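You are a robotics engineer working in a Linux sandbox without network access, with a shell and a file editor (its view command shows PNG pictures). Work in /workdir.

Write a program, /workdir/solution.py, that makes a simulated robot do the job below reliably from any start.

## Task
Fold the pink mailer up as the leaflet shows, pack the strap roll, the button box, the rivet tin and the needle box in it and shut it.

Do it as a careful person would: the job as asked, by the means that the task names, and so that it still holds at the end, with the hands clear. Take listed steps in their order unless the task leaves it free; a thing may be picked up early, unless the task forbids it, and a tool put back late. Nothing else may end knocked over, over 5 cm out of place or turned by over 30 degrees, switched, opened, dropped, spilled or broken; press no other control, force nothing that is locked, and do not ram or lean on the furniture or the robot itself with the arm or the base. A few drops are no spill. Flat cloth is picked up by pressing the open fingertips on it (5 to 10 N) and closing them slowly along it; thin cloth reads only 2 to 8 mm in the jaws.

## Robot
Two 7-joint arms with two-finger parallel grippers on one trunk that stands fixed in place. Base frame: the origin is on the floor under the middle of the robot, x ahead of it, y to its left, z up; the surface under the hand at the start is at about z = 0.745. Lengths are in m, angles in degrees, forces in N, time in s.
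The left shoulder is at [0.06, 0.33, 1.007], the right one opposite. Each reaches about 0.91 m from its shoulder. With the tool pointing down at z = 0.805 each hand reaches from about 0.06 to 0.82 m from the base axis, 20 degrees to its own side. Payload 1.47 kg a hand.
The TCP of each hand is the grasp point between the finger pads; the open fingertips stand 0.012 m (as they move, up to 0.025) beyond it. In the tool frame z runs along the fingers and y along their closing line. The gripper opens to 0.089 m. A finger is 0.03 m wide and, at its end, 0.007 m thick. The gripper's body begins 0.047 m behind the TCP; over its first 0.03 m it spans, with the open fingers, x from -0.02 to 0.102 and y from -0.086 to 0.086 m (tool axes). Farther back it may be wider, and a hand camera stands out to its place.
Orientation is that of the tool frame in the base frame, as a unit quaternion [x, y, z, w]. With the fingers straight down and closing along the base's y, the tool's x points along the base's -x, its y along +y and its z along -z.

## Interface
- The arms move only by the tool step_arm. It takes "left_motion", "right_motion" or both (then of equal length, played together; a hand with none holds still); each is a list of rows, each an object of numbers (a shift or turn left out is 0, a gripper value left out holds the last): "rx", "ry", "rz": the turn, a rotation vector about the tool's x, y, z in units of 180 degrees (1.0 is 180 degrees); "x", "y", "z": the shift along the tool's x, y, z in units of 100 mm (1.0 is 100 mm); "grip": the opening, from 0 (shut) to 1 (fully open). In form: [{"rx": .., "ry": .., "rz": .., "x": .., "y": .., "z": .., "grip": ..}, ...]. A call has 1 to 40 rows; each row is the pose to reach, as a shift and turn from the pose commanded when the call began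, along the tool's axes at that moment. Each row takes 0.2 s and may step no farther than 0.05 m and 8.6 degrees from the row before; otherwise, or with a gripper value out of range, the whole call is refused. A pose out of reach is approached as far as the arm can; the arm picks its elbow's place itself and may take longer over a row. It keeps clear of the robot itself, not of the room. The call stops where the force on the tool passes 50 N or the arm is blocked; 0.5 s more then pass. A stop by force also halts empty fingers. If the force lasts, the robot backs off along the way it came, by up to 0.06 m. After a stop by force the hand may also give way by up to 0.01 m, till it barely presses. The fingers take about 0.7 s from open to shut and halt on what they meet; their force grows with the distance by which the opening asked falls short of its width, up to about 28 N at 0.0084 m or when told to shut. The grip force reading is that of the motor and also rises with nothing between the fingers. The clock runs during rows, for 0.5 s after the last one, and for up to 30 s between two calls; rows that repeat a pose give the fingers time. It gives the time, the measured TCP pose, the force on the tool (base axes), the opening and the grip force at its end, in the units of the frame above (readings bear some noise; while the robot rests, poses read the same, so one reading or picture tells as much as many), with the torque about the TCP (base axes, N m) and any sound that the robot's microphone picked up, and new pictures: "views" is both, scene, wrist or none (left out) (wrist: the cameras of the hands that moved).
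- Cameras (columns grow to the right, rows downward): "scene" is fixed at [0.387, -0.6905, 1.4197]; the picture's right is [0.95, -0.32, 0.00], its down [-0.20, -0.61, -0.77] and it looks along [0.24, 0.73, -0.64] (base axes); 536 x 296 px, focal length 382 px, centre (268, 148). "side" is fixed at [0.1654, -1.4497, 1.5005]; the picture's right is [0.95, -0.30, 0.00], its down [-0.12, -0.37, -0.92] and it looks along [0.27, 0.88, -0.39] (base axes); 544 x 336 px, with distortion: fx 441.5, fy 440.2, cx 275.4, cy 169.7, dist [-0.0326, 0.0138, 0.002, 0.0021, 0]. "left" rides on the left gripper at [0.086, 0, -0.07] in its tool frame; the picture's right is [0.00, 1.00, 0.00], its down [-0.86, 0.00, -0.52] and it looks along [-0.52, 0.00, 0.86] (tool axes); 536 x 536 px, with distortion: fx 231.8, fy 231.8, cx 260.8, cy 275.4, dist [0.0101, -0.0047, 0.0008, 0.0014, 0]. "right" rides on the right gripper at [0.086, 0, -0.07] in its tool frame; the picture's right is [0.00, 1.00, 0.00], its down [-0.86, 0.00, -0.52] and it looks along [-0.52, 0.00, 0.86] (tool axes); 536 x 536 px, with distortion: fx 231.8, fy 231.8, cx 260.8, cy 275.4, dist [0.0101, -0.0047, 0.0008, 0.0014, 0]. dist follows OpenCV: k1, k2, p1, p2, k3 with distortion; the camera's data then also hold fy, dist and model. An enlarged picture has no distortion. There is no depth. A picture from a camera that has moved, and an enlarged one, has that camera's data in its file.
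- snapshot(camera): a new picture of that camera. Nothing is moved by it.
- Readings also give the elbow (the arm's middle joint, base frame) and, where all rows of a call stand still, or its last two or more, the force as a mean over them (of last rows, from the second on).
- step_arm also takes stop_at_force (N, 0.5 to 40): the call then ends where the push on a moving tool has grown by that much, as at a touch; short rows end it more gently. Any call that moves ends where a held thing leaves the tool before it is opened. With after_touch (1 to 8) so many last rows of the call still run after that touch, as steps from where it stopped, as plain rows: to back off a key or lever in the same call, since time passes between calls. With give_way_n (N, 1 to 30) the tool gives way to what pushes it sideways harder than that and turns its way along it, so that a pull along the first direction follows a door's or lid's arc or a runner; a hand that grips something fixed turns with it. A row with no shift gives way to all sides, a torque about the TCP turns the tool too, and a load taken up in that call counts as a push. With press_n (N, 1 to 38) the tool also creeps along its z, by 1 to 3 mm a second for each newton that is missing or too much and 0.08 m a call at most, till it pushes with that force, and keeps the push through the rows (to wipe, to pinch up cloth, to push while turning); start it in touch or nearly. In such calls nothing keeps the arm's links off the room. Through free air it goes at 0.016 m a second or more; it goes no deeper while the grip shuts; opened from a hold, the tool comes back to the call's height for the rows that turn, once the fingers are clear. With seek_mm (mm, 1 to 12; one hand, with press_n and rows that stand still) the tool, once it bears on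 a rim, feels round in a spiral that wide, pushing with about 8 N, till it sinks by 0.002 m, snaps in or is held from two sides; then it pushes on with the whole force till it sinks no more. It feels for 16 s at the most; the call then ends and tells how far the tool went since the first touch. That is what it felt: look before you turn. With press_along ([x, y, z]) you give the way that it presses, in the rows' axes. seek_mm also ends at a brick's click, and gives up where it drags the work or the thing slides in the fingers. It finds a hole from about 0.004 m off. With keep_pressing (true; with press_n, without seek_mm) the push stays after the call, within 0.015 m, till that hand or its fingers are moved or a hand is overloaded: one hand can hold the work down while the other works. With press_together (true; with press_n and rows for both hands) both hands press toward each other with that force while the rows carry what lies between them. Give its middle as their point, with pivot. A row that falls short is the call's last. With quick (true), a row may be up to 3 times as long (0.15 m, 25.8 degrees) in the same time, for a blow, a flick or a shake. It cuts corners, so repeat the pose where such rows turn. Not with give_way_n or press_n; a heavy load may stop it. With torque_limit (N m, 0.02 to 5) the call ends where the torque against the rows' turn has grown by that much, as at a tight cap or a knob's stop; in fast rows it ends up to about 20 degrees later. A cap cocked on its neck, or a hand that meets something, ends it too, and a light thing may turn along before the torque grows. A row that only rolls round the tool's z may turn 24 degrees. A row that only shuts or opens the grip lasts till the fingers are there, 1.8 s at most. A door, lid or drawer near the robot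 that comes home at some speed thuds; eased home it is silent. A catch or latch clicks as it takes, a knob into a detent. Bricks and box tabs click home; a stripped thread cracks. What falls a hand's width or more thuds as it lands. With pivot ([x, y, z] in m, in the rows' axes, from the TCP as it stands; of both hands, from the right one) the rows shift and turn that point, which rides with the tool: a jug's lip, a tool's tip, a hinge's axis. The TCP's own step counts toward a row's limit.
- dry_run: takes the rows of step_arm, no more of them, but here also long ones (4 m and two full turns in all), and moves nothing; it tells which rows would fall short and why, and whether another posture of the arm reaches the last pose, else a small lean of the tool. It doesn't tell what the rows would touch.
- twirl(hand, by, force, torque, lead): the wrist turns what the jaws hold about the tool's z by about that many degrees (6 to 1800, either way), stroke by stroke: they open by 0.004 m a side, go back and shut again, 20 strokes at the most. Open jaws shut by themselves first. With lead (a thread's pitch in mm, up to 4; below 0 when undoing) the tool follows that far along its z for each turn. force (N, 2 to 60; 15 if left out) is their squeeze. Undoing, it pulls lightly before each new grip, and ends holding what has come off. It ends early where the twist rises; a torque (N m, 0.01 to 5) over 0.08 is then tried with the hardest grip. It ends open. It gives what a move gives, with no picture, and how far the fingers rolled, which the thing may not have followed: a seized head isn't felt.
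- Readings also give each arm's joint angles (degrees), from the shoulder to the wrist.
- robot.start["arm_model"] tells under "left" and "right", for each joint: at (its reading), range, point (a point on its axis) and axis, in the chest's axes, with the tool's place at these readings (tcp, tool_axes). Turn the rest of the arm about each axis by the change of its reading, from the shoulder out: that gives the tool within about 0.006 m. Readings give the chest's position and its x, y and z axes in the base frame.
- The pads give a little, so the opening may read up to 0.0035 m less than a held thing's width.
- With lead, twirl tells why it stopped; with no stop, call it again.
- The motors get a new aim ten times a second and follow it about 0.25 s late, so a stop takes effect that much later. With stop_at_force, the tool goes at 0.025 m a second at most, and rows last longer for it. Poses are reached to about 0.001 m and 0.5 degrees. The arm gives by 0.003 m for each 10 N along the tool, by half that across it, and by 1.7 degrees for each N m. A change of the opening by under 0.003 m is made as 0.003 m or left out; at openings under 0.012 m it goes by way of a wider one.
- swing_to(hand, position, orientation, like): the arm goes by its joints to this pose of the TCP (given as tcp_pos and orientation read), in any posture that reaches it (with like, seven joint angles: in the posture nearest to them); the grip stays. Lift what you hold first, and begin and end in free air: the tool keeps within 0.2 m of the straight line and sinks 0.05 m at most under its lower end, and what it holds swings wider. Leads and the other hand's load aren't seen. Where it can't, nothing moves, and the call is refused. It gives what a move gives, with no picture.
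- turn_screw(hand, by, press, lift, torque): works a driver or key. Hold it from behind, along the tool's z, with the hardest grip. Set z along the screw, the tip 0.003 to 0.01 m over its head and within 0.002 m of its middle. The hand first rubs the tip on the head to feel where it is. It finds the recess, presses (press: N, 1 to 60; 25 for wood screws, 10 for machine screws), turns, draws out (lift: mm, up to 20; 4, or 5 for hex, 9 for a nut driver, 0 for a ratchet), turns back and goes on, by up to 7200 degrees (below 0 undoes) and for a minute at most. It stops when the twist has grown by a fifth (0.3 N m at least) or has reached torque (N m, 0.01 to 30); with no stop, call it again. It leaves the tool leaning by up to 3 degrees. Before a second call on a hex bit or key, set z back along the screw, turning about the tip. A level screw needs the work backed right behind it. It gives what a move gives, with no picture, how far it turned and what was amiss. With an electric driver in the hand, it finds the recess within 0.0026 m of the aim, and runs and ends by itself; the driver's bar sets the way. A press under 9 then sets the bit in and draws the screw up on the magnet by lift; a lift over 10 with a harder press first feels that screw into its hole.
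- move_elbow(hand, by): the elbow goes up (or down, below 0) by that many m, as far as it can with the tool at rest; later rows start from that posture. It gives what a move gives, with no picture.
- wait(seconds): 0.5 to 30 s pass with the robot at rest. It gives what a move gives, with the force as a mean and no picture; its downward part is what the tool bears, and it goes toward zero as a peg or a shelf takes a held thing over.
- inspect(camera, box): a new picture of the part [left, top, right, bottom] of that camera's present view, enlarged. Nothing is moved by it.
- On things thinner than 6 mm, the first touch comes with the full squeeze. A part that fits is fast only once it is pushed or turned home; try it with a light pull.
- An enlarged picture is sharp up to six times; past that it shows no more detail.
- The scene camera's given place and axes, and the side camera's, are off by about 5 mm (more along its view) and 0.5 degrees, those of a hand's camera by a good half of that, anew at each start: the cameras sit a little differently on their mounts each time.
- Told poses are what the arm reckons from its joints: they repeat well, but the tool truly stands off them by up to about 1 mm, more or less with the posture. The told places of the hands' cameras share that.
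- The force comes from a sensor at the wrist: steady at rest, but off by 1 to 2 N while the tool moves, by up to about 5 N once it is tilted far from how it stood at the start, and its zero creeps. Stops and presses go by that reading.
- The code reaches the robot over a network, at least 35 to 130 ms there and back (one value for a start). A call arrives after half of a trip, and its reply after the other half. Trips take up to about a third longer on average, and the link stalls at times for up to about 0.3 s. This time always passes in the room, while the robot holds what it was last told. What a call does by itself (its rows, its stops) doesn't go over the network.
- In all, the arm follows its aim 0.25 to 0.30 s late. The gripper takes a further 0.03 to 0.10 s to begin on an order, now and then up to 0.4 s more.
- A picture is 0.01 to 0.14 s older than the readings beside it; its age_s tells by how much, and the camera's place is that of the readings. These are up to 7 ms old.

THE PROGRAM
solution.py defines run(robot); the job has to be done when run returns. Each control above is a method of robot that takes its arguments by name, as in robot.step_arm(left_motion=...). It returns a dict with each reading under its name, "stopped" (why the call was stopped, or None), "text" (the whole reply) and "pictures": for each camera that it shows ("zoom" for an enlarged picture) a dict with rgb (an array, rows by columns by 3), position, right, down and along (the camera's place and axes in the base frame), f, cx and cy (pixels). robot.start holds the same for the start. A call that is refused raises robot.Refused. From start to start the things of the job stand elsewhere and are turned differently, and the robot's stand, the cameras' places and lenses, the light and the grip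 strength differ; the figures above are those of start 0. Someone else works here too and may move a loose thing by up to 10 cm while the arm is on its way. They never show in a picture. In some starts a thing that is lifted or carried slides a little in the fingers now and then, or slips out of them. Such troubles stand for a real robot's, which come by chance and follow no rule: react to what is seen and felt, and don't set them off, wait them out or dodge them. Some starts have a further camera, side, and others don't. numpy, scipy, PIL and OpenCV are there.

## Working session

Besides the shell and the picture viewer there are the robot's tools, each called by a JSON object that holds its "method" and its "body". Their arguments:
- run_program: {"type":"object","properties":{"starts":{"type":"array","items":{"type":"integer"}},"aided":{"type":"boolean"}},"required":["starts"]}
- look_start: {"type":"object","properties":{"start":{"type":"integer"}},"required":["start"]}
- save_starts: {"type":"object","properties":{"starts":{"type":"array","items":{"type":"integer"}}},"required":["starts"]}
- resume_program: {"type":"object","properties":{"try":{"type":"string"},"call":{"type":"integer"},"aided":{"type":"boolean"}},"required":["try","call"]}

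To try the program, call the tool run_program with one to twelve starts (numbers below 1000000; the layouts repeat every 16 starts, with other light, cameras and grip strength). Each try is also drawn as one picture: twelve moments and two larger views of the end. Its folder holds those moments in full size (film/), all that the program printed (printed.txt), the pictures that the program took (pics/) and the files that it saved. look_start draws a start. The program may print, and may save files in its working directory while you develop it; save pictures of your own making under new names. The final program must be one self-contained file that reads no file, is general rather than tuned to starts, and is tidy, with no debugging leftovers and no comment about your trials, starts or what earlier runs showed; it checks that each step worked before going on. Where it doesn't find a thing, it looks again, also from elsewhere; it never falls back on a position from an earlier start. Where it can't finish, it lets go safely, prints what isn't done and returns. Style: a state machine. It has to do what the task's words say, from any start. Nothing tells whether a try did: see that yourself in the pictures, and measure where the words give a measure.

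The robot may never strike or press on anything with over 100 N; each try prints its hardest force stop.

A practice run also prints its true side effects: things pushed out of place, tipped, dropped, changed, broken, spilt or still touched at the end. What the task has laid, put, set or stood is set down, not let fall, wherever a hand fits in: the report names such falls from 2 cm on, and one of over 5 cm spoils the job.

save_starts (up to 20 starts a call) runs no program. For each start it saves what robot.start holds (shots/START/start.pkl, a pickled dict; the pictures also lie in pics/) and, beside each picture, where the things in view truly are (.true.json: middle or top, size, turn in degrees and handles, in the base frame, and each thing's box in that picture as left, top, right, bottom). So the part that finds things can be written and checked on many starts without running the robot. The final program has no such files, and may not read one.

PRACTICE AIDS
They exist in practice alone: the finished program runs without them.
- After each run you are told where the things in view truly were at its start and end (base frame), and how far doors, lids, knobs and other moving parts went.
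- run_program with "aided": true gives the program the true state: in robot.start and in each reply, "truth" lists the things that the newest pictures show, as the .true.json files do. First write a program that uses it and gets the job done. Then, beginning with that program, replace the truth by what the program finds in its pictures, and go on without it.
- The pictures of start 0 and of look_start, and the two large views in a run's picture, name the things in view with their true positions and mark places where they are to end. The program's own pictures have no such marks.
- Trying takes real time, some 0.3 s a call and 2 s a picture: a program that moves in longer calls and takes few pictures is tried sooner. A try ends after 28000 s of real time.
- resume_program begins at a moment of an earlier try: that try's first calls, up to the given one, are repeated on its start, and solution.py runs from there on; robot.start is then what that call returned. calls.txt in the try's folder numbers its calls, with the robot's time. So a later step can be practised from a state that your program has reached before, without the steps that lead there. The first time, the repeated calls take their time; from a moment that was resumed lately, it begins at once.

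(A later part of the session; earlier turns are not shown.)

{"method": "run_program", "body": {"starts": [3,6,10], "aided": true}}

```text
start 3: the program ran to its end; ended at 20 s after 16 calls; force stops 0; side effects: order box is still touched; picture: runs/022_start3/film.png
truly, at the start (base frame, m): pink mailer middle [0.449, -0.065, 0.746], turned -57.0 degrees; strap roll middle [0.55, 0.288, 0.76], turned -72.0 degrees; pink mailer inside top [0.453, -0.063, 0.748], turned -57.0 degrees; button box middle [0.463, 0.264, 0.759], turned -77.0 degrees; rivet tin middle [0.552, -0.401, 0.759], turned -74.0 degrees; needle box middle [0.464, -0.421, 0.758], turned -80.0 degrees; pink mailer left back ear middle [0.461, 0.088, 0.746], turned to 0.0 degrees (shut 90.0, open 0.0); pink mailer left inner wall middle [0.342, 0.103, 0.746], turned to 0.0 degrees (shut 90.0, open 0.0); pink mailer left wall top middle [0.361, 0.074, 0.746], turned to 0.0 degrees (shut 90.0, open 0.0); pink mailer left lid wing middle [0.546, 0.128, 0.746], turned to 0.0 degrees (shut 90.0, open 0.0); pink mailer left outer wall middle [0.38, 0.045, 0.746], turned to 0.0 degrees (shut 90.0, open 0.0); trim tray middle [0.507, 0.276, 0.75], turned -74.0 degrees; pink mailer back wall middle [0.528, -0.015, 0.746], turned to -0.0 degrees (shut 90.0, open 0.0); pink mailer lid middle [0.605, 0.034, 0.746], turned to -0.0 degrees (shut 90.0, open 0.0); pink mailer left front ear middle [0.306, -0.011, 0.746], turned to -0.0 degrees (shut 90.0, open 0.0); pink mailer right front ear middle [0.438, -0.217, 0.746], turned to -0.0 degrees (shut 90.0, open 0.0)
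truly, at the end (base frame, m): pink mailer middle [0.454, -0.066, 0.746], turned -56.0 degrees; strap roll middle [0.55, 0.288, 0.76], turned -72.0 degrees; pink mailer inside top [0.457, -0.064, 0.748], turned -56.0 degrees; button box middle [0.463, 0.264, 0.759], turned -77.0 degrees; rivet tin middle [0.552, -0.401, 0.759], turned -74.0 degrees; needle box middle [0.464, -0.421, 0.758], turned -80.0 degrees; pink mailer left outer wall middle [0.382, 0.042, 0.746], turned to 0.0 degrees (shut 90.0, open 0.0); pink mailer front wall middle [0.377, -0.117, 0.747], turned to 0.8 degrees (shut 90.0, open 0.0); pink mailer right front ear middle [0.446, -0.219, 0.747], turned to 0.0 degrees (shut 90.0, open 0.0); pink mailer back wall middle [0.532, -0.014, 0.746], turned to 0.0 degrees (shut 90.0, open 0.0); pink mailer left back ear middle [0.463, 0.087, 0.747], turned to 0.0 degrees (shut 90.0, open 0.0); pink mailer left wall top middle [0.363, 0.071, 0.747], turned to -0.0 degrees (shut 90.0, open 0.0); pink mailer left front ear middle [0.31, -0.015, 0.747], turned to 0.0 degrees (shut 90.0, open 0.0); pink mailer right outer wall middle [0.526, -0.174, 0.747], turned to 0.0 degrees (shut 90.0, open 0.0); pink mailer left inner wall middle [0.344, 0.1, 0.747], turned to -0.0 degrees (shut 90.0, open 0.0); pink mailer right wall top middle [0.545, -0.203, 0.747], turned to -0.0 degrees (shut 90.0, open 0.0)
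truly, parts that move: pink mailer left back ear turns from 90 (shut) to 0 (open) degrees: 0 at the start, 0 to 0 on the way, 0 at the end; pink mailer left inner wall turns from 90 (shut) to 0 (open) degrees: 0 at the start, 0 to 0 on the way, -0 at the end; pink mailer left wall top turns from 90 (shut) to 0 (open) degrees: 0 at the start, 0 to 0 on the way, -0 at the end; pink mailer left lid wing turns from 90 (shut) to 0 (open) degrees: 0 at the start, 0 to 0 on the way, 0 at the end; pink mailer left outer wall turns from 90 (shut) to 0 (open) degrees: 0 at the start, 0 to 0 on the way, 0 at the end; pink mailer back wall turns from 90 (shut) to 0 (open) degrees: -0 at the start, -0 to -0 on the way, 0 at the end; pink mailer lid turns from 90 (shut) to 0 (open) degrees: -0 at the start, -0 to -0 on the way, -0 at the end; pink mailer left front ear turns from 90 (shut) to 0 (open) degrees: -0 at the start, -0 to -0 on the way, 0 at the end
== survey 0.0
2 SEEN 451.7 -64.4 y32.1  mis 0.01 |  | 449 -65 746 y33 t0 | L 0.0 0.0 -0.1 R 0.2 -0.5 0.0 
2 SEEN 451.0 -65.4 y32.7  mis 0.00 |  | 449 -65 746 y33 t0 | L 0.0 0.0 -0.1 R 0.2 -0.5 0.0 
   goal [440.         -80.39932342 745.        ] 300.0
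== front_wall 1.6
8 SEEN 449.5 -65.8 y32.7  mis 0.00 |  | 449 -65 746 y33 t0 | L 0.7 0.1 -0.2 R 0.5 -0.2 0.3 
12 SEEN 451.1 -67.1 y32.8  mis 0.00 |  | 451 -66 746 y33 t0 | L -6.1 4.0 19.0 R 0.2 -0.4 0.2 
18 edge [ 2.3 -0.1  0.4] |  | 453 -66 746 y33 t0 | L -4.4 4.7 20.6 R -4.7 -6.7 3.9 
20 lifted |  | 454 -66 746 y34 t0 | L -3.5 4.3 20.0 R 0.0 -0.5 -0.3 
TROUBLE the flap slipped off the finger
20  |  | 454 -66 746 y34 t0 | L -3.5 4.3 20.0 R 0.0 -0.5 -0.3

start 6: the program ran to its end; ended at 21 s after 16 calls; force stops 0; side effects: order box is still touched; picture: runs/022_start6/film.png
truly, at the start (base frame, m): pink mailer middle [0.579, -0.148, 0.746], turned -99.0 degrees; strap roll middle [0.643, 0.185, 0.76], turned -94.0 degrees; pink mailer inside top [0.583, -0.148, 0.748], turned -99.0 degrees; button box middle [0.554, 0.195, 0.759], turned -100.0 degrees; rivet tin middle [0.635, -0.505, 0.759], turned -113.0 degrees; needle box middle [0.555, -0.466, 0.758], turned -119.0 degrees; pink mailer right front ear middle [0.469, -0.254, 0.746], turned to -0.0 degrees (shut 90.0, open 0.0); pink mailer left front ear middle [0.508, -0.012, 0.746], turned to -0.0 degrees (shut 90.0, open 0.0); pink mailer left inner wall middle [0.61, 0.049, 0.746], turned to 0.0 degrees (shut 90.0, open 0.0); pink mailer right wall top middle [0.553, -0.31, 0.746], turned to 0.0 degrees (shut 90.0, open 0.0); pink mailer right outer wall middle [0.558, -0.276, 0.746], turned to 0.0 degrees (shut 90.0, open 0.0); trim tray middle [0.598, 0.19, 0.75], turned -97.0 degrees; pink mailer right inner wall middle [0.547, -0.344, 0.746], turned to 0.0 degrees (shut 90.0, open 0.0); pink mailer left wall top middle [0.605, 0.015, 0.746], turned to 0.0 degrees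 (shut 90.0, open 0.0); pink mailer front wall middle [0.487, -0.133, 0.746], turned to 0.0 degrees (shut 90.0, open 0.0); pink mailer left outer wall middle [0.599, -0.019, 0.746], turned to 0.0 degrees (shut 90.0, open 0.0)
truly, at the end (base frame, m): pink mailer middle [0.586, -0.151, 0.746], turned -97.0 degrees; strap roll middle [0.643, 0.185, 0.76], turned -94.0 degrees; pink mailer inside top [0.59, -0.151, 0.748], turned -97.0 degrees; button box middle [0.554, 0.195, 0.759], turned -100.0 degrees; rivet tin middle [0.635, -0.505, 0.759], turned -113.0 degrees; needle box middle [0.555, -0.466, 0.758], turned -119.0 degrees; pink mailer left outer wall middle [0.602, -0.022, 0.747], turned to 0.0 degrees (shut 90.0, open 0.0); pink mailer front wall middle [0.494, -0.139, 0.747], turned to 0.4 degrees (shut 90.0, open 0.0); pink mailer back wall middle [0.678, -0.163, 0.747], turned to 0.0 degrees (shut 90.0, open 0.0); pink mailer right front ear middle [0.479, -0.261, 0.747], turned to 0.0 degrees (shut 90.0, open 0.0); pink mailer left back ear middle [0.692, -0.041, 0.747], turned to 0.0 degrees (shut 90.0, open 0.0); pink mailer left wall top middle [0.606, 0.013, 0.747], turned to -0.0 degrees (shut 90.0, open 0.0); pink mailer right outer wall middle [0.569, -0.28, 0.747], turned to 0.1 degrees (shut 90.0, open 0.0); pink mailer left front ear middle [0.51, -0.018, 0.747], turned to 0.0 degrees (shut 90.0, open 0.0); pink mailer left inner wall middle [0.611, 0.047, 0.747], turned to -0.0 degrees (shut 90.0, open 0.0); pink mailer right wall top middle [0.565, -0.314, 0.747], turned to -0.0 degrees (shut 90.0, open 0.0)
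truly, parts that move: pink mailer right front ear turns from 90 (shut) to 0 (open) degrees: -0 at the start, -0 to -0 on the way, 0 at the end; pink mailer left front ear turns from 90 (shut) to 0 (open) degrees: -0 at the start, -0 to -0 on the way, 0 at the end; pink mailer left inner wall turns from 90 (shut) to 0 (open) degrees: 0 at the start, 0 to 0 on the way, -0 at the end; pink mailer right wall top turns from 90 (shut) to 0 (open) degrees: 0 at the start, 0 to 0 on the way, -0 at the end; pink mailer right outer wall turns from 90 (shut) to 0 (open) degrees: 0 at the start, 0 to 0.1 on the way, 0.1 at the end; pink mailer right inner wall turns from 90 (shut) to 0 (open) degrees: 0 at the start, 0 to 0 on the way, 0 at the end; pink mailer left wall top turns from 90 (shut) to 0 (open) degrees: 0 at the start, 0 to 0 on the way, -0 at the end; pink mailer front wall turns from 90 (shut) to 0 (open) degrees: 0 at the start, 0 to 0.4 on the way, 0.4 at the end
== survey 0.0
2 SEEN 579.2 -146.9 y-9.8  mis 0.01 |  | 579 -148 746 y-9 t0 | L -0.2 0.0 0.4 R 0.2 0.0 -0.1 
2 SEEN 579.0 -147.6 y-9.0  mis 0.01 |  | 579 -148 746 y-9 t0 | L -0.2 0.0 0.4 R 0.2 0.0 -0.1 
   goal [ 471.         -129.63032612  745.        ] 399.0
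== front_wall 2.0
8 SEEN 578.3 -147.8 y-9.1  mis 0.00 |  | 579 -148 746 y-9 t0 | L -0.2 -0.2 -0.2 R 0.3 -0.2 0.0 
13 SEEN 579.7 -149.0 y-9.1  mis 0.00 |  | 580 -149 746 y-9 t0 | L -5.7 5.2 19.6 R 0.2 0.2 0.1 
19 edge [ 4.8 -1.6 -0.1] |  | 584 -150 746 y-8 t0 | L -1.8 2.5 18.7 R -8.0 -1.0 3.6 
21 lifted |  | 586 -151 746 y-7 t0 | L 0.2 1.0 18.7 R 0.1 0.2 -0.2 
TROUBLE the flap slipped off the finger
21  |  | 586 -151 746 y-7 t0 | L 0.2 1.0 18.7 R 0.1 0.2 -0.2

start 10: the program ran to its end; ended at 21 s after 16 calls; force stops 0; side effects: order box is still touched; picture: runs/022_start10/film.png
truly, at the start (base frame, m): pink mailer middle [0.395, 0.012, 0.746], turned -97.0 degrees; strap roll middle [0.51, 0.338, 0.76], turned -92.0 degrees; pink mailer inside top [0.399, 0.011, 0.748], turned -97.0 degrees; button box middle [0.421, 0.345, 0.759], turned -97.0 degrees; rivet tin middle [0.495, -0.32, 0.759], turned -92.0 degrees; needle box middle [0.406, -0.312, 0.758], turned -97.0 degrees; pink mailer right inner wall middle [0.37, -0.186, 0.746], turned to 0.0 degrees (shut 90.0, open 0.0); pink mailer right wall top middle [0.374, -0.152, 0.746], turned to 0.0 degrees (shut 90.0, open 0.0); pink mailer right back ear middle [0.47, -0.121, 0.746], turned to 0.0 degrees (shut 90.0, open 0.0); pink mailer right outer wall middle [0.378, -0.117, 0.746], turned to 0.0 degrees (shut 90.0, open 0.0); notions tray middle [0.45, -0.316, 0.75], turned -95.0 degrees; pink mailer right lid wing middle [0.565, -0.121, 0.746], turned to 0.0 degrees (shut 90.0, open 0.0); pink mailer right front ear middle [0.288, -0.098, 0.746], turned to -0.0 degrees (shut 90.0, open 0.0); pink mailer left outer wall middle [0.412, 0.141, 0.746], turned to 0.0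 degrees (shut 90.0, open 0.0); pink mailer left front ear middle [0.32, 0.145, 0.746], turned to -0.0 degrees (shut 90.0, open 0.0); pink mailer back wall middle [0.487, 0.0, 0.746], turned to -0.0 degrees (shut 90.0, open 0.0)
truly, at the end (base frame, m): pink mailer middle [0.4, 0.014, 0.746], turned -99.0 degrees; strap roll middle [0.51, 0.338, 0.76], turned -92.0 degrees; pink mailer inside top [0.404, 0.013, 0.748], turned -99.0 degrees; button box middle [0.421, 0.345, 0.759], turned -97.0 degrees; rivet tin middle [0.495, -0.32, 0.759], turned -92.0 degrees; needle box middle [0.406, -0.312, 0.758], turned -97.0 degrees; pink mailer right outer wall middle [0.38, -0.115, 0.746], turned to 0.0 degrees (shut 90.0, open 0.0); pink mailer front wall middle [0.308, 0.028, 0.747], turned to 1.1 degrees (shut 90.0, open 0.0); pink mailer back wall middle [0.492, -0.001, 0.746], turned to 0.0 degrees (shut 90.0, open 0.0); pink mailer left front ear middle [0.328, 0.149, 0.747], turned to 0.0 degrees (shut 90.0, open 0.0); pink mailer right back ear middle [0.472, -0.121, 0.747], turned to 0.0 degrees (shut 90.0, open 0.0); pink mailer right wall top middle [0.375, -0.149, 0.747], turned to -0.0 degrees (shut 90.0, open 0.0); pink mailer right front ear middle [0.291, -0.093, 0.747], turned to 0.0 degrees (shut 90.0, open 0.0); pink mailer left outer wall middle [0.42, 0.142, 0.747], turned to 0.1 degrees (shut 90.0, open 0.0); pink mailer right inner wall middle [0.37, -0.183, 0.747], turned to -0.0 degrees (shut 90.0, open 0.0); pink mailer left wall top middle [0.425, 0.176, 0.747], turned to -0.0 degrees (shut 90.0, open 0.0)
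truly, parts that move: pink mailer right inner wall turns from 90 (shut) to 0 (open) degrees: 0 at the start, 0 to 0 on the way, -0 at the end; pink mailer right wall top turns from 90 (shut) to 0 (open) degrees: 0 at the start, 0 to 0 on the way, -0 at the end; pink mailer right back ear turns from 90 (shut) to 0 (open) degrees: 0 at the start, 0 to 0 on the way, 0 at the end; pink mailer right outer wall turns from 90 (shut) to 0 (open) degrees: 0 at the start, 0 to 0 on the way, 0 at the end; pink mailer right lid wing turns from 90 (shut) to 0 (open) degrees: 0 at the start, 0 to 0 on the way, 0 at the end; pink mailer right front ear turns from 90 (shut) to 0 (open) degrees: -0 at the start, -0 to -0 on the way, 0 at the end; pink mailer left outer wall turns from 90 (shut) to 0 (open) degrees: 0 at the start, 0 to 0.1 on the way, 0.1 at the end; pink mailer left front ear turns from 90 (shut) to 0 (open) degrees: -0 at the start, -0 to -0 on the way, 0 at the end
== survey 0.0
2 SEEN 392.5 10.9 y-7.6  mis 0.00 |  | 395 12 746 y-7 t0 | L 0.2 0.3 0.4 R 0.1 -0.1 0.1 
2 SEEN 394.7 11.5 y-7.5  mis 0.00 |  | 395 12 746 y-7 t0 | L 0.2 0.3 0.4 R 0.1 -0.1 0.1 
   goal [440.          14.48527988 745.        ] 249.0
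== front_wall 1.6
8 SEEN 394.1 11.6 y-7.5  mis 0.00 |  | 395 12 746 y-7 t0 | L 0.2 0.4 0.1 R 0.1 0.1 0.3 
12 SEEN 394.6 12.1 y-7.5  mis 0.00 |  | 396 12 746 y-7 t0 | L 0.4 0.1 0.2 R -6.7 -4.8 20.1 
18 edge [4.3 1.2 0.7] |  | 399 13 746 y-8 t0 | L -7.1 3.0 3.9 R -2.6 -3.1 19.3 
21 lifted |  | 400 14 746 y-9 t0 | L 0.3 -0.2 -0.1 R -1.9 -2.1 18.9 
TROUBLE the flap slipped off the finger
21  |  | 400 14 746 y-9 t0 | L 0.3 -0.2 -0.1 R -1.9 -2.1 18.9
```

```bash
cd /workdir; ls; ls dev; wc -l dev/*.py; cat dev/mk.sh; cat dev/rig.py
```

```text
dev
pics
runs
shots
solution.py
start0
base.py
cam.py
dbg.py
ikwall.py
ikwall2.py
job1.py
kin.py
mk.sh
mont.py
off.py
old
rig.py
see.py
sk1.py
sk2.py
sk3.py
t1.py
t2.py
t3.py
t4.py
t5.py
t6.py
   54 dev/base.py
   16 dev/cam.py
   44 dev/dbg.py
   28 dev/ikwall.py
   21 dev/ikwall2.py
  332 dev/job1.py
   41 dev/kin.py
   18 dev/mont.py
   20 dev/off.py
  175 dev/rig.py
  279 dev/see.py
   70 dev/sk1.py
   18 dev/sk2.py
   35 dev/sk3.py
   26 dev/t1.py
   70 dev/t2.py
   32 dev/t3.py
    2 dev/t4.py
   13 dev/t5.py
    8 dev/t6.py
 1302 total
#!/bin/bash
# mk.sh 'python body of run()'
cd /workdir; cat dev/rig.py dev/see.py dev/job?.py dev/dbg.py > solution.py; printf '\n\ndef run(robot):\n    %s\n' "$1" >> solution.py; python3 -c "import ast;ast.parse(open('solution.py').read())"; python3 -m pyflakes solution.py 2>/dev/null | head
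import re

import numpy as np
import cv2
from scipy.spatial.transform import Rotation

# Lengths are in mm and angles in degrees unless a name says otherwise.
HANDS = {1: "left", -1: "right"}
DOWN = np.diag([-1.0, 1.0, -1.0])       # fingers down, closing along v, camera towards the robot
HALF_TURN = np.diag([-1.0, -1.0, 1.0])
UP = np.array([0.0, 0.0, 1.0])
JAW = 88.8
TABLE = 745.0
CARD = 3.0


def sin(a):
    return np.sin(np.radians(a))


def cos(a):
    return np.cos(np.radians(a))


def turn(axis, a):
    return Rotation.from_euler(axis, a, degrees=True).as_matrix()


def span(a, b, step):
    """Evenly spaced values after a, up to and including b."""
    return np.linspace(a, b, int(np.ceil(abs(b - a) / step - 1e-6)) + 1)[1:]


def tip_length(width):
    """How far the fingertips stand beyond the TCP at this opening."""
    return np.interp(width / JAW, [0, .1, .2, .35, .5, .62, .75, .88, 1], [24.1, 24.8, 25.1, 24.9, 23.7, 22.1, 19.6, 16.4, 12.3])


class Pose:
    """TCP place and axes in the base frame, and the opening."""

    def __init__(self, p, R, width):
        self.p, self.R, self.width = np.array(p, float), R, float(width)

    def shifted(self, d, width=None):
        return Pose(self.p + d, self.R, self.width if width is None else width)

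    def toward(self, other, t):
        rotvec = Rotation.from_matrix(self.R.T @ other.R).as_rotvec()
        return Pose(self.p + t * (other.p - self.p), self.R @ Rotation.from_rotvec(t * rotvec).as_matrix(),
                    self.width + t * (other.width - self.width))

    def angle_to(self, other):
        return np.degrees(Rotation.from_matrix(self.R.T @ other.R).magnitude())


class Frame:
    """The mailer's floor: u towards the lid, v to the left, z up from the table."""

    def __init__(self, x, y, yaw, z=TABLE):
        self.origin, self.yaw, self.R = np.array([x, y, z], float), yaw, turn("z", yaw)

    def point(self, p, side=1):
        return self.origin + (np.asarray(p, float) * [1, side, 1]) @ self.R.T

    def local(self, p, side=1):
        return ((np.asarray(p, float) - self.origin) @ self.R) * [1, side, 1]

    def pose(self, side, tip, R, width, pad=0, across=0):
        """Pose that puts a fingertip point at tip; written for the left hand, mirrored for the right.

        pad is +1 or -1 for the end of that finger's pad and 0 for the point between the two."""
        mirror = np.diag([1.0, side, 1.0])
        tcp = np.asarray(tip, float) - R @ [across, pad * width / 2, tip_length(width)]
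        return Pose(self.point(tcp, side), self.R @ mirror @ R @ mirror, width)


class Trouble(Exception):
    """A step did not turn out as it should."""


class Rig:
    """Turns lists of poses into step_arm rows and keeps track of what was commanded."""

    def __init__(self, robot):
        self.robot = robot
        self.reply = robot.start
        self.aim = {s: self.measured(s) for s in HANDS}
        self.unsure = {s: False for s in HANDS}
        self.heard = ""

    def read(self, side, name):
        return np.array(self.reply[HANDS[side] + "_" + name], float)

    def measured(self, side):
        return Pose(1000 * self.read(side, "tcp_pos"), Rotation.from_quat(self.read(side, "orientation")).as_matrix(),
                    1000 * self.read(side, "width"))

    def force(self, side):
        return self.read(side, "contact_force")

    def resync(self, side):
        now = self.measured(side)
        self.aim[side] = Pose(now.p, now.R, self.aim[side].width)

    def dense(self, side, waypoints, step, swing):
        poses, last = [], self.aim[side]
        for goal in waypoints:
            count = max(1, np.linalg.norm(goal.p - last.p) / step, last.angle_to(goal) / swing)
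            poses += [last.toward(goal, t) for t in span(0, 1, 1 / np.ceil(count))]
            last = goal
        return poses

    def rows(self, side, poses):
        start, rows = self.aim[side], []
        for pose in poses:
            shift = start.R.T @ (pose.p - start.p) / 100
            rotvec = Rotation.from_matrix(start.R.T @ pose.R).as_rotvec() / np.pi
            values = [*shift, *rotvec, np.clip(pose.width / JAW, 0, 1)]
            rows.append(dict(zip(("x", "y", "z", "rx", "ry", "rz", "grip"), map(float, values))))
        return rows

    def call(self, chunk, options):
        """One step_arm call; tells what kept it from its last row, if anything."""
        self.reply = self.robot.step_arm(**{HANDS[s] + "_motion": self.rows(s, poses) for s, poses in chunk.items()}, **options)
        self.heard += str(self.reply.get("sound") or "")
        short = self.reply["stopped"] or " ".join(line for line in self.reply["text"].split("\n") if "out of reach" in line)
        for s, poses in chunk.items():
            self.aim[s] = poses[-1]
            if short or "press_n" in options:
                self.resync(s)
                self.unsure[s] = True
            elif self.unsure[s] and np.linalg.norm(self.force(s)) < 1.5:
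                self.resync(s)
                self.unsure[s] = False
        if short and "stop_at_force" not in options: print("   SHORT", short[:230])  # dbg
        return short

    def move(self, paths, step=45, swing=8.3, slack=6, **options):
        """Plays {side: waypoints}. With stop_at_force it tells whether something was touched."""
        todo = {s: self.dense(s, way, step, swing) for s, way in paths.items()}
        length = max(map(len, todo.values()))
        todo = {s: poses + poses[-1:] * (length - len(poses)) for s, poses in todo.items()}
        if swing > 8.6:
            options["quick"] = True
        for _ in range(length // 40 + 6):
            short = self.call({s: poses[:40] for s, poses in todo.items()}, options)
            if "as much as was asked" in short:
                return True
            if "passed its limit" in short or "blocked" in short:
                raise Trouble("a hand ran into something")
            done = int(re.search(r"row (\d+)", short).group(1)) - 1 if "left the tool" in short else 40
            if done >= len(next(iter(todo.values()))):
                if short and any(np.linalg.norm(self.aim[s].p - poses[-1].p) > slack or self.aim[s].angle_to(poses[-1]) > 1.5 * slack
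                                 for s, poses in todo.items()):
                    raise Trouble("a pose is out of reach")
                return False
            todo = {s: self.dense(s, poses[done:], step, swing) for s, poses in todo.items()}
            length = max(map(len, todo.values()))
            todo = {s: poses + poses[-1:] * (length - len(poses)) for s, poses in todo.items()}
        raise Trouble("a move kept being stopped")

    def go(self, side, *waypoints, **options):
        return self.move({side: waypoints}, **options)

    def travel(self, paths):
        """A brisk move through free air."""
        self.move(paths, step=60, swing=18, slack=25)

    def press(self, side, direction, newtons, waypoints, **options):
        along = [float(x) for x in self.aim[side].R.T @ direction]
        self.go(side, *waypoints, press_n=newtons, press_along=along, slack=np.inf, **options)

    def wait(self, seconds):
        self.reply = self.robot.wait(seconds=seconds)
```

```bash
cd /workdir; cat dev/job1.py; cat dev/dbg.py
```

```text
# ---------------------------------------------------------------- hand poses
# All are written for the left hand; s is +1 for it and -1 for the right, e is -1 at the front wall and +1 at the back.

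WALLS = {-1: "front", 1: "back"}


def leaning(lean=0, tilt=0, roll=0):
    """Fingers down, with the wrist leant outwards and tilted towards the robot, after a roll of the camera inwards."""
    return turn("y", -tilt) @ turn("x", -lean) @ turn("z", roll) @ DOWN


def wall_pusher(box, s, u, z):
    """Shut fingers, with the lower edge of their far side at (u, z), in front of the front wall."""
    return box.pose(s, [u, 62, z], DOWN, 0, across=-15)


def front_face(wall, reach):
    """Place (u, z) on the front wall's outside."""
    return np.array([-61.5, CARD / 2]) + reach * np.array([-cos(wall), sin(wall)]) - CARD / 2 * np.array([sin(wall), cos(wall)])


def ear_grip(box, s, wall, ear, width=0, under=True):
    """Jaws slantwise on the corner of the back wall's ear; when open, the lower pad lies against it."""
    up_wall, off_wall = np.array([cos(wall), 0, sin(wall)]), np.array([-sin(wall), 0, cos(wall)])
    outward = np.array([0, 1.0, 0])
    along, normal = cos(ear) * outward + sin(ear) * off_wall, cos(ear) * off_wall - sin(ear) * outward
    z = -(cos(35) * along + sin(35) * up_wall)
    R = np.column_stack([np.cross(normal, z), normal, z])
    offset = max(width - CARD, 0) / 2 if under else 0
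    return box.pose(s, np.array([61.5, 95, CARD / 2]) + 34 * (up_wall + along) + offset * normal, R, width)


def wall_fold(box, s, start, end):
    """Poses that swing the back wall by its ear, which is bent so that the hand stays clear of table and card."""
    return [ear_grip(box, s, a, np.interp(a, [0, 30, 90, 145], [50, 35, 10, -22])) for a in span(start, end, 6)]


def edge_pad(box, s, u, v, z, roll=0):
    """The outer pad of the open jaws, ready to push on the cut edge of a flap."""
    return box.pose(s, [u, v, z], leaning(3.5, roll=roll), 76, -1 if roll else 1)


def ear_pusher(box, s, e, wall, ear, gap=0):
    """Shut fingers against the outside of an ear."""
    lean = np.interp(ear, [60, 90, 135], [48, 35, 15]) if e > 0 else 15
    tilt = np.interp(ear, [30, 90], [0, 15]) if e > 0 else np.interp(ear, [90, 150], [0, -8])
    off = 15 * abs(cos(ear)) + 7 * abs(sin(ear)) + CARD / 2 + gap
    hinge = np.array([e * (64 + 22 * cos(wall)), 95])
    spot = hinge + 36 * np.array([-e * sin(ear), cos(ear)]) + off * np.array([e * cos(ear), sin(ear)])
    return box.pose(s, [*spot, 15 + 7 * sin(lean)], leaning(lean, tilt), 0)


def side_chain(outer, top, reach):
    """Place (v, z) that far along the inner wall, with both upper creases bent by top."""
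    way = lambda a: np.array([cos(a), sin(a)])
    return np.array([98, CARD / 2]) + 63 * way(outer) + 7 * way(outer + top) + reach * way(outer + 2 * top)


# ---------------------------------------------------------------- the job

class Job:
    """Each state is a method that returns the name of the next one, or raises Trouble."""

    def __init__(self, robot):
        self.robot, self.rig = robot, Rig(robot)
        self.model, self.tables = {}, {}
        self.loose = []             # creases whose angles are fitted at every look
        self.goal = None
        self.holder, self.worker = None, 1

    @property
    def box(self):
        return Frame(self.model["x"], self.model["y"], self.model["yaw"])

    # ---- looking

    def view(self, s, reply=None):
        hand = HANDS[s]
        picture = (reply or self.robot.snapshot(camera=hand))["pictures"][hand]
        self.last = picture  # dbg
        other = arm_balls(self.rig.measured(-s), 1000 * self.rig.read(-s, "elbow"))
        view = View(hand, picture, self.rig.measured(s), self.tables.get(hand), other).mount(self.model)
        self.tables[hand] = view.table
        return view

    def look(self, *sides):
        """Brings the model up to date; searches about if the mailer is not where it was."""
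        views, place = [self.view(s) for s in sides], ["x", "y", "yaw"]
        model = fit(views, fit(views, self.model, place, (8, 4)), place + self.loose, (6, 4, 3, 2, 1.5))
        if mismatch(views, model) > .1:
            guesses = [{**self.model, "x": self.model["x"] + dx, "y": self.model["y"] + dy} for dx in (-70, 0, 70) for dy in (-70, 0, 70)]
            guesses = [fit(views, guess, place, (24, 24, 16, 16, 8, 8)) for guess in guesses]
            model = min(guesses + [model], key=lambda guess: mismatch(views, guess))
            model = fit(views, model, place + self.loose, (6, 4, 3, 2, 1.5))
        self.seen(views, model)  # dbg
        if mismatch(views, model) > .25:
            raise Trouble("the mailer does not look as it should")
        self.model = model
        return views

    def loosen(self, angles):
        self.model.update(angles)
        self.loose += [name for name in angles if name not in self.loose]

    def fix(self, angles):
        self.model.update(angles)
        self.loose = [name for name in self.loose if name not in angles]

    # ---- small skills

    def hover(self, s, u=-20, v=200, z=150, width=0):
        return self.box.pose(s, [u, v, z], DOWN, width)

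    def take_hold(self, s, u, v, lean, lookout):
        """One hand presses the floor down with shut fingers and keeps pressing; the other watches from its lookout."""
        rig = self.rig
        at = lambda z: self.box.pose(s, [u, v, z + 7 * sin(lean)], leaning(lean), 0)
        if self.holder != s:
            self.release()
            rig.travel({s: [at(110)] * 2, -s: [lookout]})
            self.look(-s)
            rig.go(s, at(90), at(9))
            if not rig.go(s, at(-4), step=3, stop_at_force=3):
                raise Trouble("the floor was not felt")
            rig.press(s, -UP, 20, [rig.aim[s]] * 4, keep_pressing=True)
            self.holder = s
        else:
            rig.travel({-s: [lookout] * 2})
        self.look(-s)
        if np.linalg.norm((rig.measured(s).p - at(CARD).p)[:2]) > 10:
            raise Trouble("the mailer is not under the holding hand as planned")

    def release(self, rise=120):
        s, self.holder = self.holder, None
        if s:
            self.rig.resync(s)
            self.rig.go(s, self.rig.aim[s].shifted(rise * UP))

    def lift_by_edge(self, s, finger, path, newtons):
        """Pushes a finger on the cut edge of a flat flap and carries that edge along a path.

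        The path's points are (distance outwards, height), and finger gives the pose for such a point."""
        rig, edge = self.rig, path[0][0]
        inward = finger(0, 0).p - finger(1, 0).p
        rig.go(s, finger(edge + 6, 45), finger(edge + 6, 6))
        touched = rig.go(s, finger(edge + 6, -3), step=2, stop_at_force=2)
        if rig.aim[s].p[2] > finger(edge, 2.2).p[2]:
            raise Trouble("the finger did not reach the table beside the flap")
        rig.press(s, inward, newtons, [rig.aim[s].shifted(.2 * UP if touched else 2 * UP)] * 9)
        start = rig.aim[s]
        self.say("edge " + str(((start.p - finger(edge, 0).p) @ self.box.R).round(1)))  # dbg
        if -rig.force(s) @ inward < newtons / 2 or (start.p - finger(edge, 0).p) @ inward > 6:
            raise Trouble("the flap's edge was not felt")
        chord = np.array(path[-1]) - path[0]
        radial = (chord[1] * inward + chord[0] * UP) / np.linalg.norm(chord)
        path = [.7 * np.array(path[0]) + .3 * np.array(path[1]), *path[1:]]
        rig.press(s, radial, newtons, [start.shifted((edge - d) * inward + z * UP) for d, z in path])
        self.say("lifted")  # dbg
        if np.linalg.norm(rig.force(s)) < 1:
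            raise Trouble("the flap slipped off the finger")

    # ---- states

    def survey(self):
        views = [self.view(s, self.robot.start if self.rig.reply is self.robot.start else None) for s in HANDS]
        found = find_blank(views)
        if not found:
            self.rig.travel({s: [Frame(460, 0, 0).pose(s, [0, 160, 300], DOWN, JAW)] for s in HANDS})
            raise Trouble("the flat mailer is not in sight")
        self.model = fit(views, found, ["x", "y", "yaw"], (8, 4, 4))
        square = Frame(self.model["x"], self.model["y"], 0)
        self.rig.travel({s: [square.pose(s, [25, 150, 200], leaning(roll=15), JAW)] * 2 for s in HANDS})
        near = self.look(*HANDS)
        views += near
        self.model = calibrate(views if mismatch(views, self.model) < .06 else near, self.model)
        self.seen(near, self.model)  # dbg
        views = [view.mount(self.model) for view in views]
        edge = find_table_edge(views)
        self.goal = work_place(self.model, edge, find_tray_rims(views, edge))
        print("   goal", self.goal.origin, edge)  # dbg
        self.worker = 1 if self.goal.origin[1] > 0 else -1
        return "front_wall"

    def front_wall(self):
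        """Lifts the front wall by its edge and pushes it far past upright, so that the crease sets."""
        rig, s = self.rig, self.worker
        self.take_hold(-s, 28, 50, 15, wall_pusher(self.box, s, -70, 130))
        box = self.box
        pusher = lambda wall, reach: wall_pusher(box, s, *front_face(wall, reach))
        arc = [(61.5 + 62.5 * cos(a), 62.5 * sin(a)) for a in np.linspace(0, 50, 9)]
        self.lift_by_edge(s, lambda d, z: wall_pusher(box, s, -d, z), arc, 8)
        slide = [wall_pusher(box, s, u, z - drop) for a, drop in ((58, 3), (68, 8), (79, 13)) for u, z in [front_face(a, 62.5)]]
        rig.go(s, *slide, pusher(90, 48))
        self.say("90")  # dbg
        rig.go(s, *[pusher(a, 48) for a in span(90, 160, 9)])
        self.say("160")  # dbg
        rig.wait(3)
        rig.go(s, *[pusher(a, 48) for a in span(160, 90, 14)], wall_pusher(box, s, -85, 52), wall_pusher(box, s, -85, 100))
        self.loosen({"front": 86})
        self.release()
        rig.travel({s: [box.pose(s, [-61.5, 45, 125], leaning(roll=a), 36) for a in (45, 90, 90)], -s: [self.hover(-s, 0, 230)]})
        self.look(s)
        if self.model["front"] < 65:
            raise Trouble("the front wall is not up")
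        return "place"

    def place(self):
        """Takes the front wall from above and draws the blank to where it is to be folded."""
        rig, s, box, goal = self.rig, self.worker, self.box, self.goal
        grip = lambda at, z, width: at.pose(s, [-61.5, 45, z], leaning(roll=90), width)
        rig.go(s, grip(box, 85, 36), grip(box, 32, 36), grip(box, 32, 15), grip(box, 32, 0), grip(box, 32, 0))
        self.say("pinch %.1f" % rig.measured(s).width)  # dbg
        if not 1.8 < rig.measured(s).width < 5.5:
            raise Trouble("the front wall is not between the pads")
        rig.go(s, grip(goal, 32.5, 0), step=18, swing=5)
        self.model.update(x=goal.origin[0], y=goal.origin[1], yaw=goal.yaw)
        rig.go(s, grip(goal, 32.5, 30), grip(goal, 32.5, 30), grip(goal, 110, 30))
        self.say("placed")  # dbg
        return "back_wall"

    def back_wall(self):
        """Raises a back ear, takes it in the jaws and folds the wall far past upright by it."""
        rig, s = self.rig, self.worker
        rig.travel({s: [self.box.pose(s, [20, 170, 130], leaning(roll=140), 76), edge_pad(self.box, s, 88, 157, 110, 180)]})
        self.take_hold(-s, 25, 50, 15, rig.aim[s])
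        box, outward = self.box, self.box.R @ [0, s, 0]
        arc = [(95 + 56.5 * cos(a), 56.5 * sin(a)) for a in np.linspace(0, 52, 9)]
        self.lift_by_edge(s, lambda v, z: edge_pad(box, s, 88, v, z, 180), arc, 4)
        rig.go(s, rig.aim[s].shifted(40 * outward), step=15)
        fork = ear_grip(box, s, 0, 50, 40)
        rig.go(s, fork.shifted(55 * outward + 10 * UP), fork.shifted(52 * outward - 11 * UP))
        rig.go(s, fork.shifted(18 * outward - 11 * UP), fork, step=10)
        rig.go(s, *[ear_grip(box, s, 0, 50, width) for width in (30, 20, 13, 0, 0)])
        self.say("pinch %.1f" % rig.measured(s).width)  # dbg
        if not 1.8 < rig.measured(s).width < 5.5:
            raise Trouble("the ear is not between the pads")
        rig.go(s, *wall_fold(box, s, 0, 60))
        self.say("60 " + str(rig.read(s, "joint angles")) + str(rig.read(s, "elbow")))  # dbg
        self.release(90)
        rig.travel({-s: [box.pose(-s, [-30, 290, 190], leaning(15), 0)]})
        rig.go(s, *wall_fold(box, s, 60, 145), slack=12)
        self.say("over " + str(rig.read(s, "joint angles")) + str(rig.read(s, "elbow")))  # dbg
        rig.wait(5)
        upright = [ear_grip(box, s, a, np.interp(a, [88, 116, 145], [0, -2, -22])) for a in span(145, 88, 7)]
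        rig.go(s, *upright, ear_grip(box, s, 88, 0, 30, under=False))
        rig.go(s, rig.aim[s].shifted(-70 * rig.aim[s].R[:, 2]))
        self.loosen({"back": 83, "lid": 0, **{f"{hand} {wall} ear": 0 for hand in HANDS.values() for wall in WALLS.values()}})
        self.say("off")  # dbg
        unroll = [box.pose(s, [-55, 235, 175], leaning(roll=a), 0) for a in (180, 120, 60, 0)]
        rig.travel({s: [rig.aim[s].shifted(70 * outward + 10 * UP), *unroll], -s: [self.hover(-s, -10, 80, 150)]})
        self.look(-s)
        if self.model["back"] < 60:
            raise Trouble("the back wall is not up")
        return "ears"

    def turn_ear(self, s, e):
        box, rig, wall = self.box, self.rig, self.model[WALLS[e]]
        name = f"{HANDS[s]} {WALLS[e]} ear"
        begin = min(self.model[name], 70)
        outward, ready = box.R @ [0, s, 0], ear_pusher(box, s, e, wall, begin, 18)
        if e > 0:
            rig.travel({s: [ready.shifted(55 * outward + 45 * UP - 90 * box.R[:, 0]), ready.shifted(50 * outward + 20 * UP)]})
        else:
            rig.travel({s: [ready.shifted(90 * UP)]})
        rig.go(s, ready, *[ear_pusher(box, s, e, wall, a) for a in span(begin, 168, 14)])
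        self.say("ear over")  # dbg
        rig.wait(1)
        clear = ear_pusher(box, s, e, wall, 90, 25)
        rig.go(s, *[ear_pusher(box, s, e, wall, a) for a in span(168, 90, 20)], clear, clear.shifted(60 * UP + 20 * outward))
        self.model[name] = 90

    def ears(self):
        for s in (self.worker, -self.worker):
            self.take_hold(-s, -5, 42, 0, self.hover(s, -10, 180, 140))
            for e in WALLS:
                self.turn_ear(s, e)
            self.rig.travel({s: [self.hover(s, -10, 170, 140, 76)] * 2})
            self.look(s)
            if min(self.model[f"{HANDS[s]} {wall} ear"] for wall in WALLS.values()) < 70:
                raise Trouble("an ear is not turned in")
        return "sides"

    def roll_side(self, s):
        rig, box, hand = self.rig, self.box, HANDS[s]
        path = [side_chain(a, min(.85 * a, 8), 60) - [0, CARD / 2] for a in np.linspace(0, 56, 13)]
        self.lift_by_edge(s, lambda v, z: edge_pad(box, s, 0, v, z), path, 4)
        rig.go(s, *[edge_pad(box, s, 0, v + 1, z - 2) for v, z in path[-2:5:-1]], edge_pad(box, s, 0, 228, 70), step=15)
        self.loosen({hand + " outer": 28, hand + " top": 3, hand + " inner": 3})
        rig.go(s, edge_pad(box, s, 0, 230, 130), edge_pad(box, s, 0, 230, 130))
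        self.look(s)
        outer, top = self.model[hand + " outer"], (self.model[hand + " top"] + self.model[hand + " inner"]) / 2
        if outer + top < 18:
            raise Trouble("the side flap did not come up")

        def finger(v, z, lean, width):
            return box.pose(s, [0, v, z], leaning(lean), width, -1)

        def on_face(outer, top, reach, lean, width=None):
            heading = outer + 2 * top
            v, z = side_chain(outer, top, reach) + CARD / 2 * np.array([sin(heading), -cos(heading)])
            v += np.interp(heading, [120, 180, 240], [9, 4, 0])
            return finger(v, z, lean, width or 102 - v)

        v, z = side_chain(outer, top, 60)
        rig.go(s, finger(v + 28, 125, 0, 30), finger(v + 28, z - 20, 0, 30))
        way = []
        for a in np.linspace(outer, max(outer, 48), 4):
            (v, z), lean = side_chain(a, np.interp(a, [outer, outer + 15], [top, 9]), 60), np.interp(a, [outer, outer + 20], [0, 15])
            way.append(finger(v + 12 - 18 * np.tan(np.radians(lean)), z - 20, lean, 40))
        rig.go(s, *way, step=15)
        self.say("48")  # dbg
        rig.go(s, *[on_face(a, 9, 40, 20, 52) for a in (60, 70, 80, 90)], step=15, views="wrist")
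        self.say("90")  # dbg
        rig.go(s, *[on_face(90, t, 38, 20, 52) for t in (16, 23, 30)], step=15)
        self.say("t30")  # dbg
        rig.go(s, *[on_face(90, t, 36, 18, 52) for t in (37, 45)], step=15, views="wrist")
        self.say("t45")  # dbg
        for t, lean in ((53, 13), (61, 8), (69, 3), (77, 0), (84, 0)):
            rig.go(s, on_face(90, t, 35, lean), step=5, views="wrist" if t == 69 else "none")
            self.say("t%d w %.1f" % (t, rig.measured(s).width))  # dbg
        rig.go(s, *[box.pose(s, [0, 94.5, 28], DOWN, 6)] * 2)
        self.say("squeeze w %.1f" % rig.measured(s).width)  # dbg
        self.fix({hand + " outer": 90, hand + " top": 90, hand + " inner": 90, "front": 90, "back": 90, hand + " front ear": 90, hand + " back ear": 90})

    def sides(self):
        s = -self.holder
        self.roll_side(s)
        self.rig.go(s, self.box.pose(s, [0, 94.5, 28], DOWN, 40), self.box.pose(s, [0, 110, 130], DOWN, 40), views="both")
        self.say("open")  # dbg
        return "done"


# ---- debugging
def _T(r):
    return {t['name'].replace('pink mailer','').strip():t for t in r.get('truth',[])}
def _ab(n): return ''.join(w[0] for w in n.replace(' wall','').replace('wall ','').replace('lid wing','wing').replace(' flap','').split())
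def _say(self,tag=''):
    r=self.rig.reply; t=_T(r)
    s=' '.join(_ab(n)+'=%.0f'%x['now'] for n,x in sorted(t.items()) if 'now' in x and abs(x['now'])>1.5)
    b=t.get('')
    f=lambda k:' '.join('%.1f'%x for x in r[k+'_contact_force'])
    print('%.0f'%r['time'],tag,'|',s,'|',b and '%.0f %.0f %.0f y%.0f t%.0f'%(*(1000*np.array(b['centre'])),b['yaw']+90,b['tilt']) or '','| L',f('left'),'R',f('right'),self.rig.heard); self.rig.heard=''
def _seen(self,views,m):
    self.say('SEEN %.1f %.1f y%.1f %s mis %.2f'%(m['x'],m['y'],m['yaw'],' '.join(_ab(n)+'=%.0f'%m[n] for n in sorted(self.loose)),mismatch(views,m)))
    import pickle
    self.count=getattr(self,'count',0)+1
    for v in views:
        im=v.rgb[...,::-1].copy(); cs,_=cv2.findContours((v.draw(m)>.5).astype(np.uint8),cv2.RETR_LIST,cv2.CHAIN_APPROX_NONE); cv2.drawContours(im,cs,-1,(0,255,0),1)
        cv2.imwrite('fit%02d_%s.jpg'%(self.count,v.hand),(im*(.7+.3*v.clear[...,None])).astype(np.uint8))
Job.say=_say; Job.seen=_seen
_view=Job.view
def _view2(self,s,reply=None):
    if reply is None:
        reply=self.robot.snapshot(camera=HANDS[s])
        if 'truth' in reply: self.rig.reply={**self.rig.reply,'truth':reply['truth']}
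    return _view(self,s,reply)
Job.view=_view2
def _dump(job,state):
    open('state_%s.txt'%state,'w').write(repr(dict(model={k:round(float(v),2) for k,v in job.model.items()},tables={k:[round(float(x),3) for x in v] for k,v in job.tables.items()},loose=job.loose,holder=job.holder,worker=getattr(job,'worker',1))))
def _load(job,d):
    for k,v in d.items(): setattr(job,k,v)
    job.tables={k:np.array(v,np.float32) for k,v in job.tables.items()}
def drive(robot,state='survey',until='done',init=None,dump=False):
    job=Job(robot)
    if init: _load(job,init)
    try:
        while state not in(until,'done'):
            print('==',state,'%.1f'%job.rig.reply['time'])
            _dump(job,state)
            state=getattr(job,state)()
    except Trouble as e:
        print('TROUBLE',e); job.say()
        for c in('left','right','scene'): robot.snapshot(camera=c)
    return job
```

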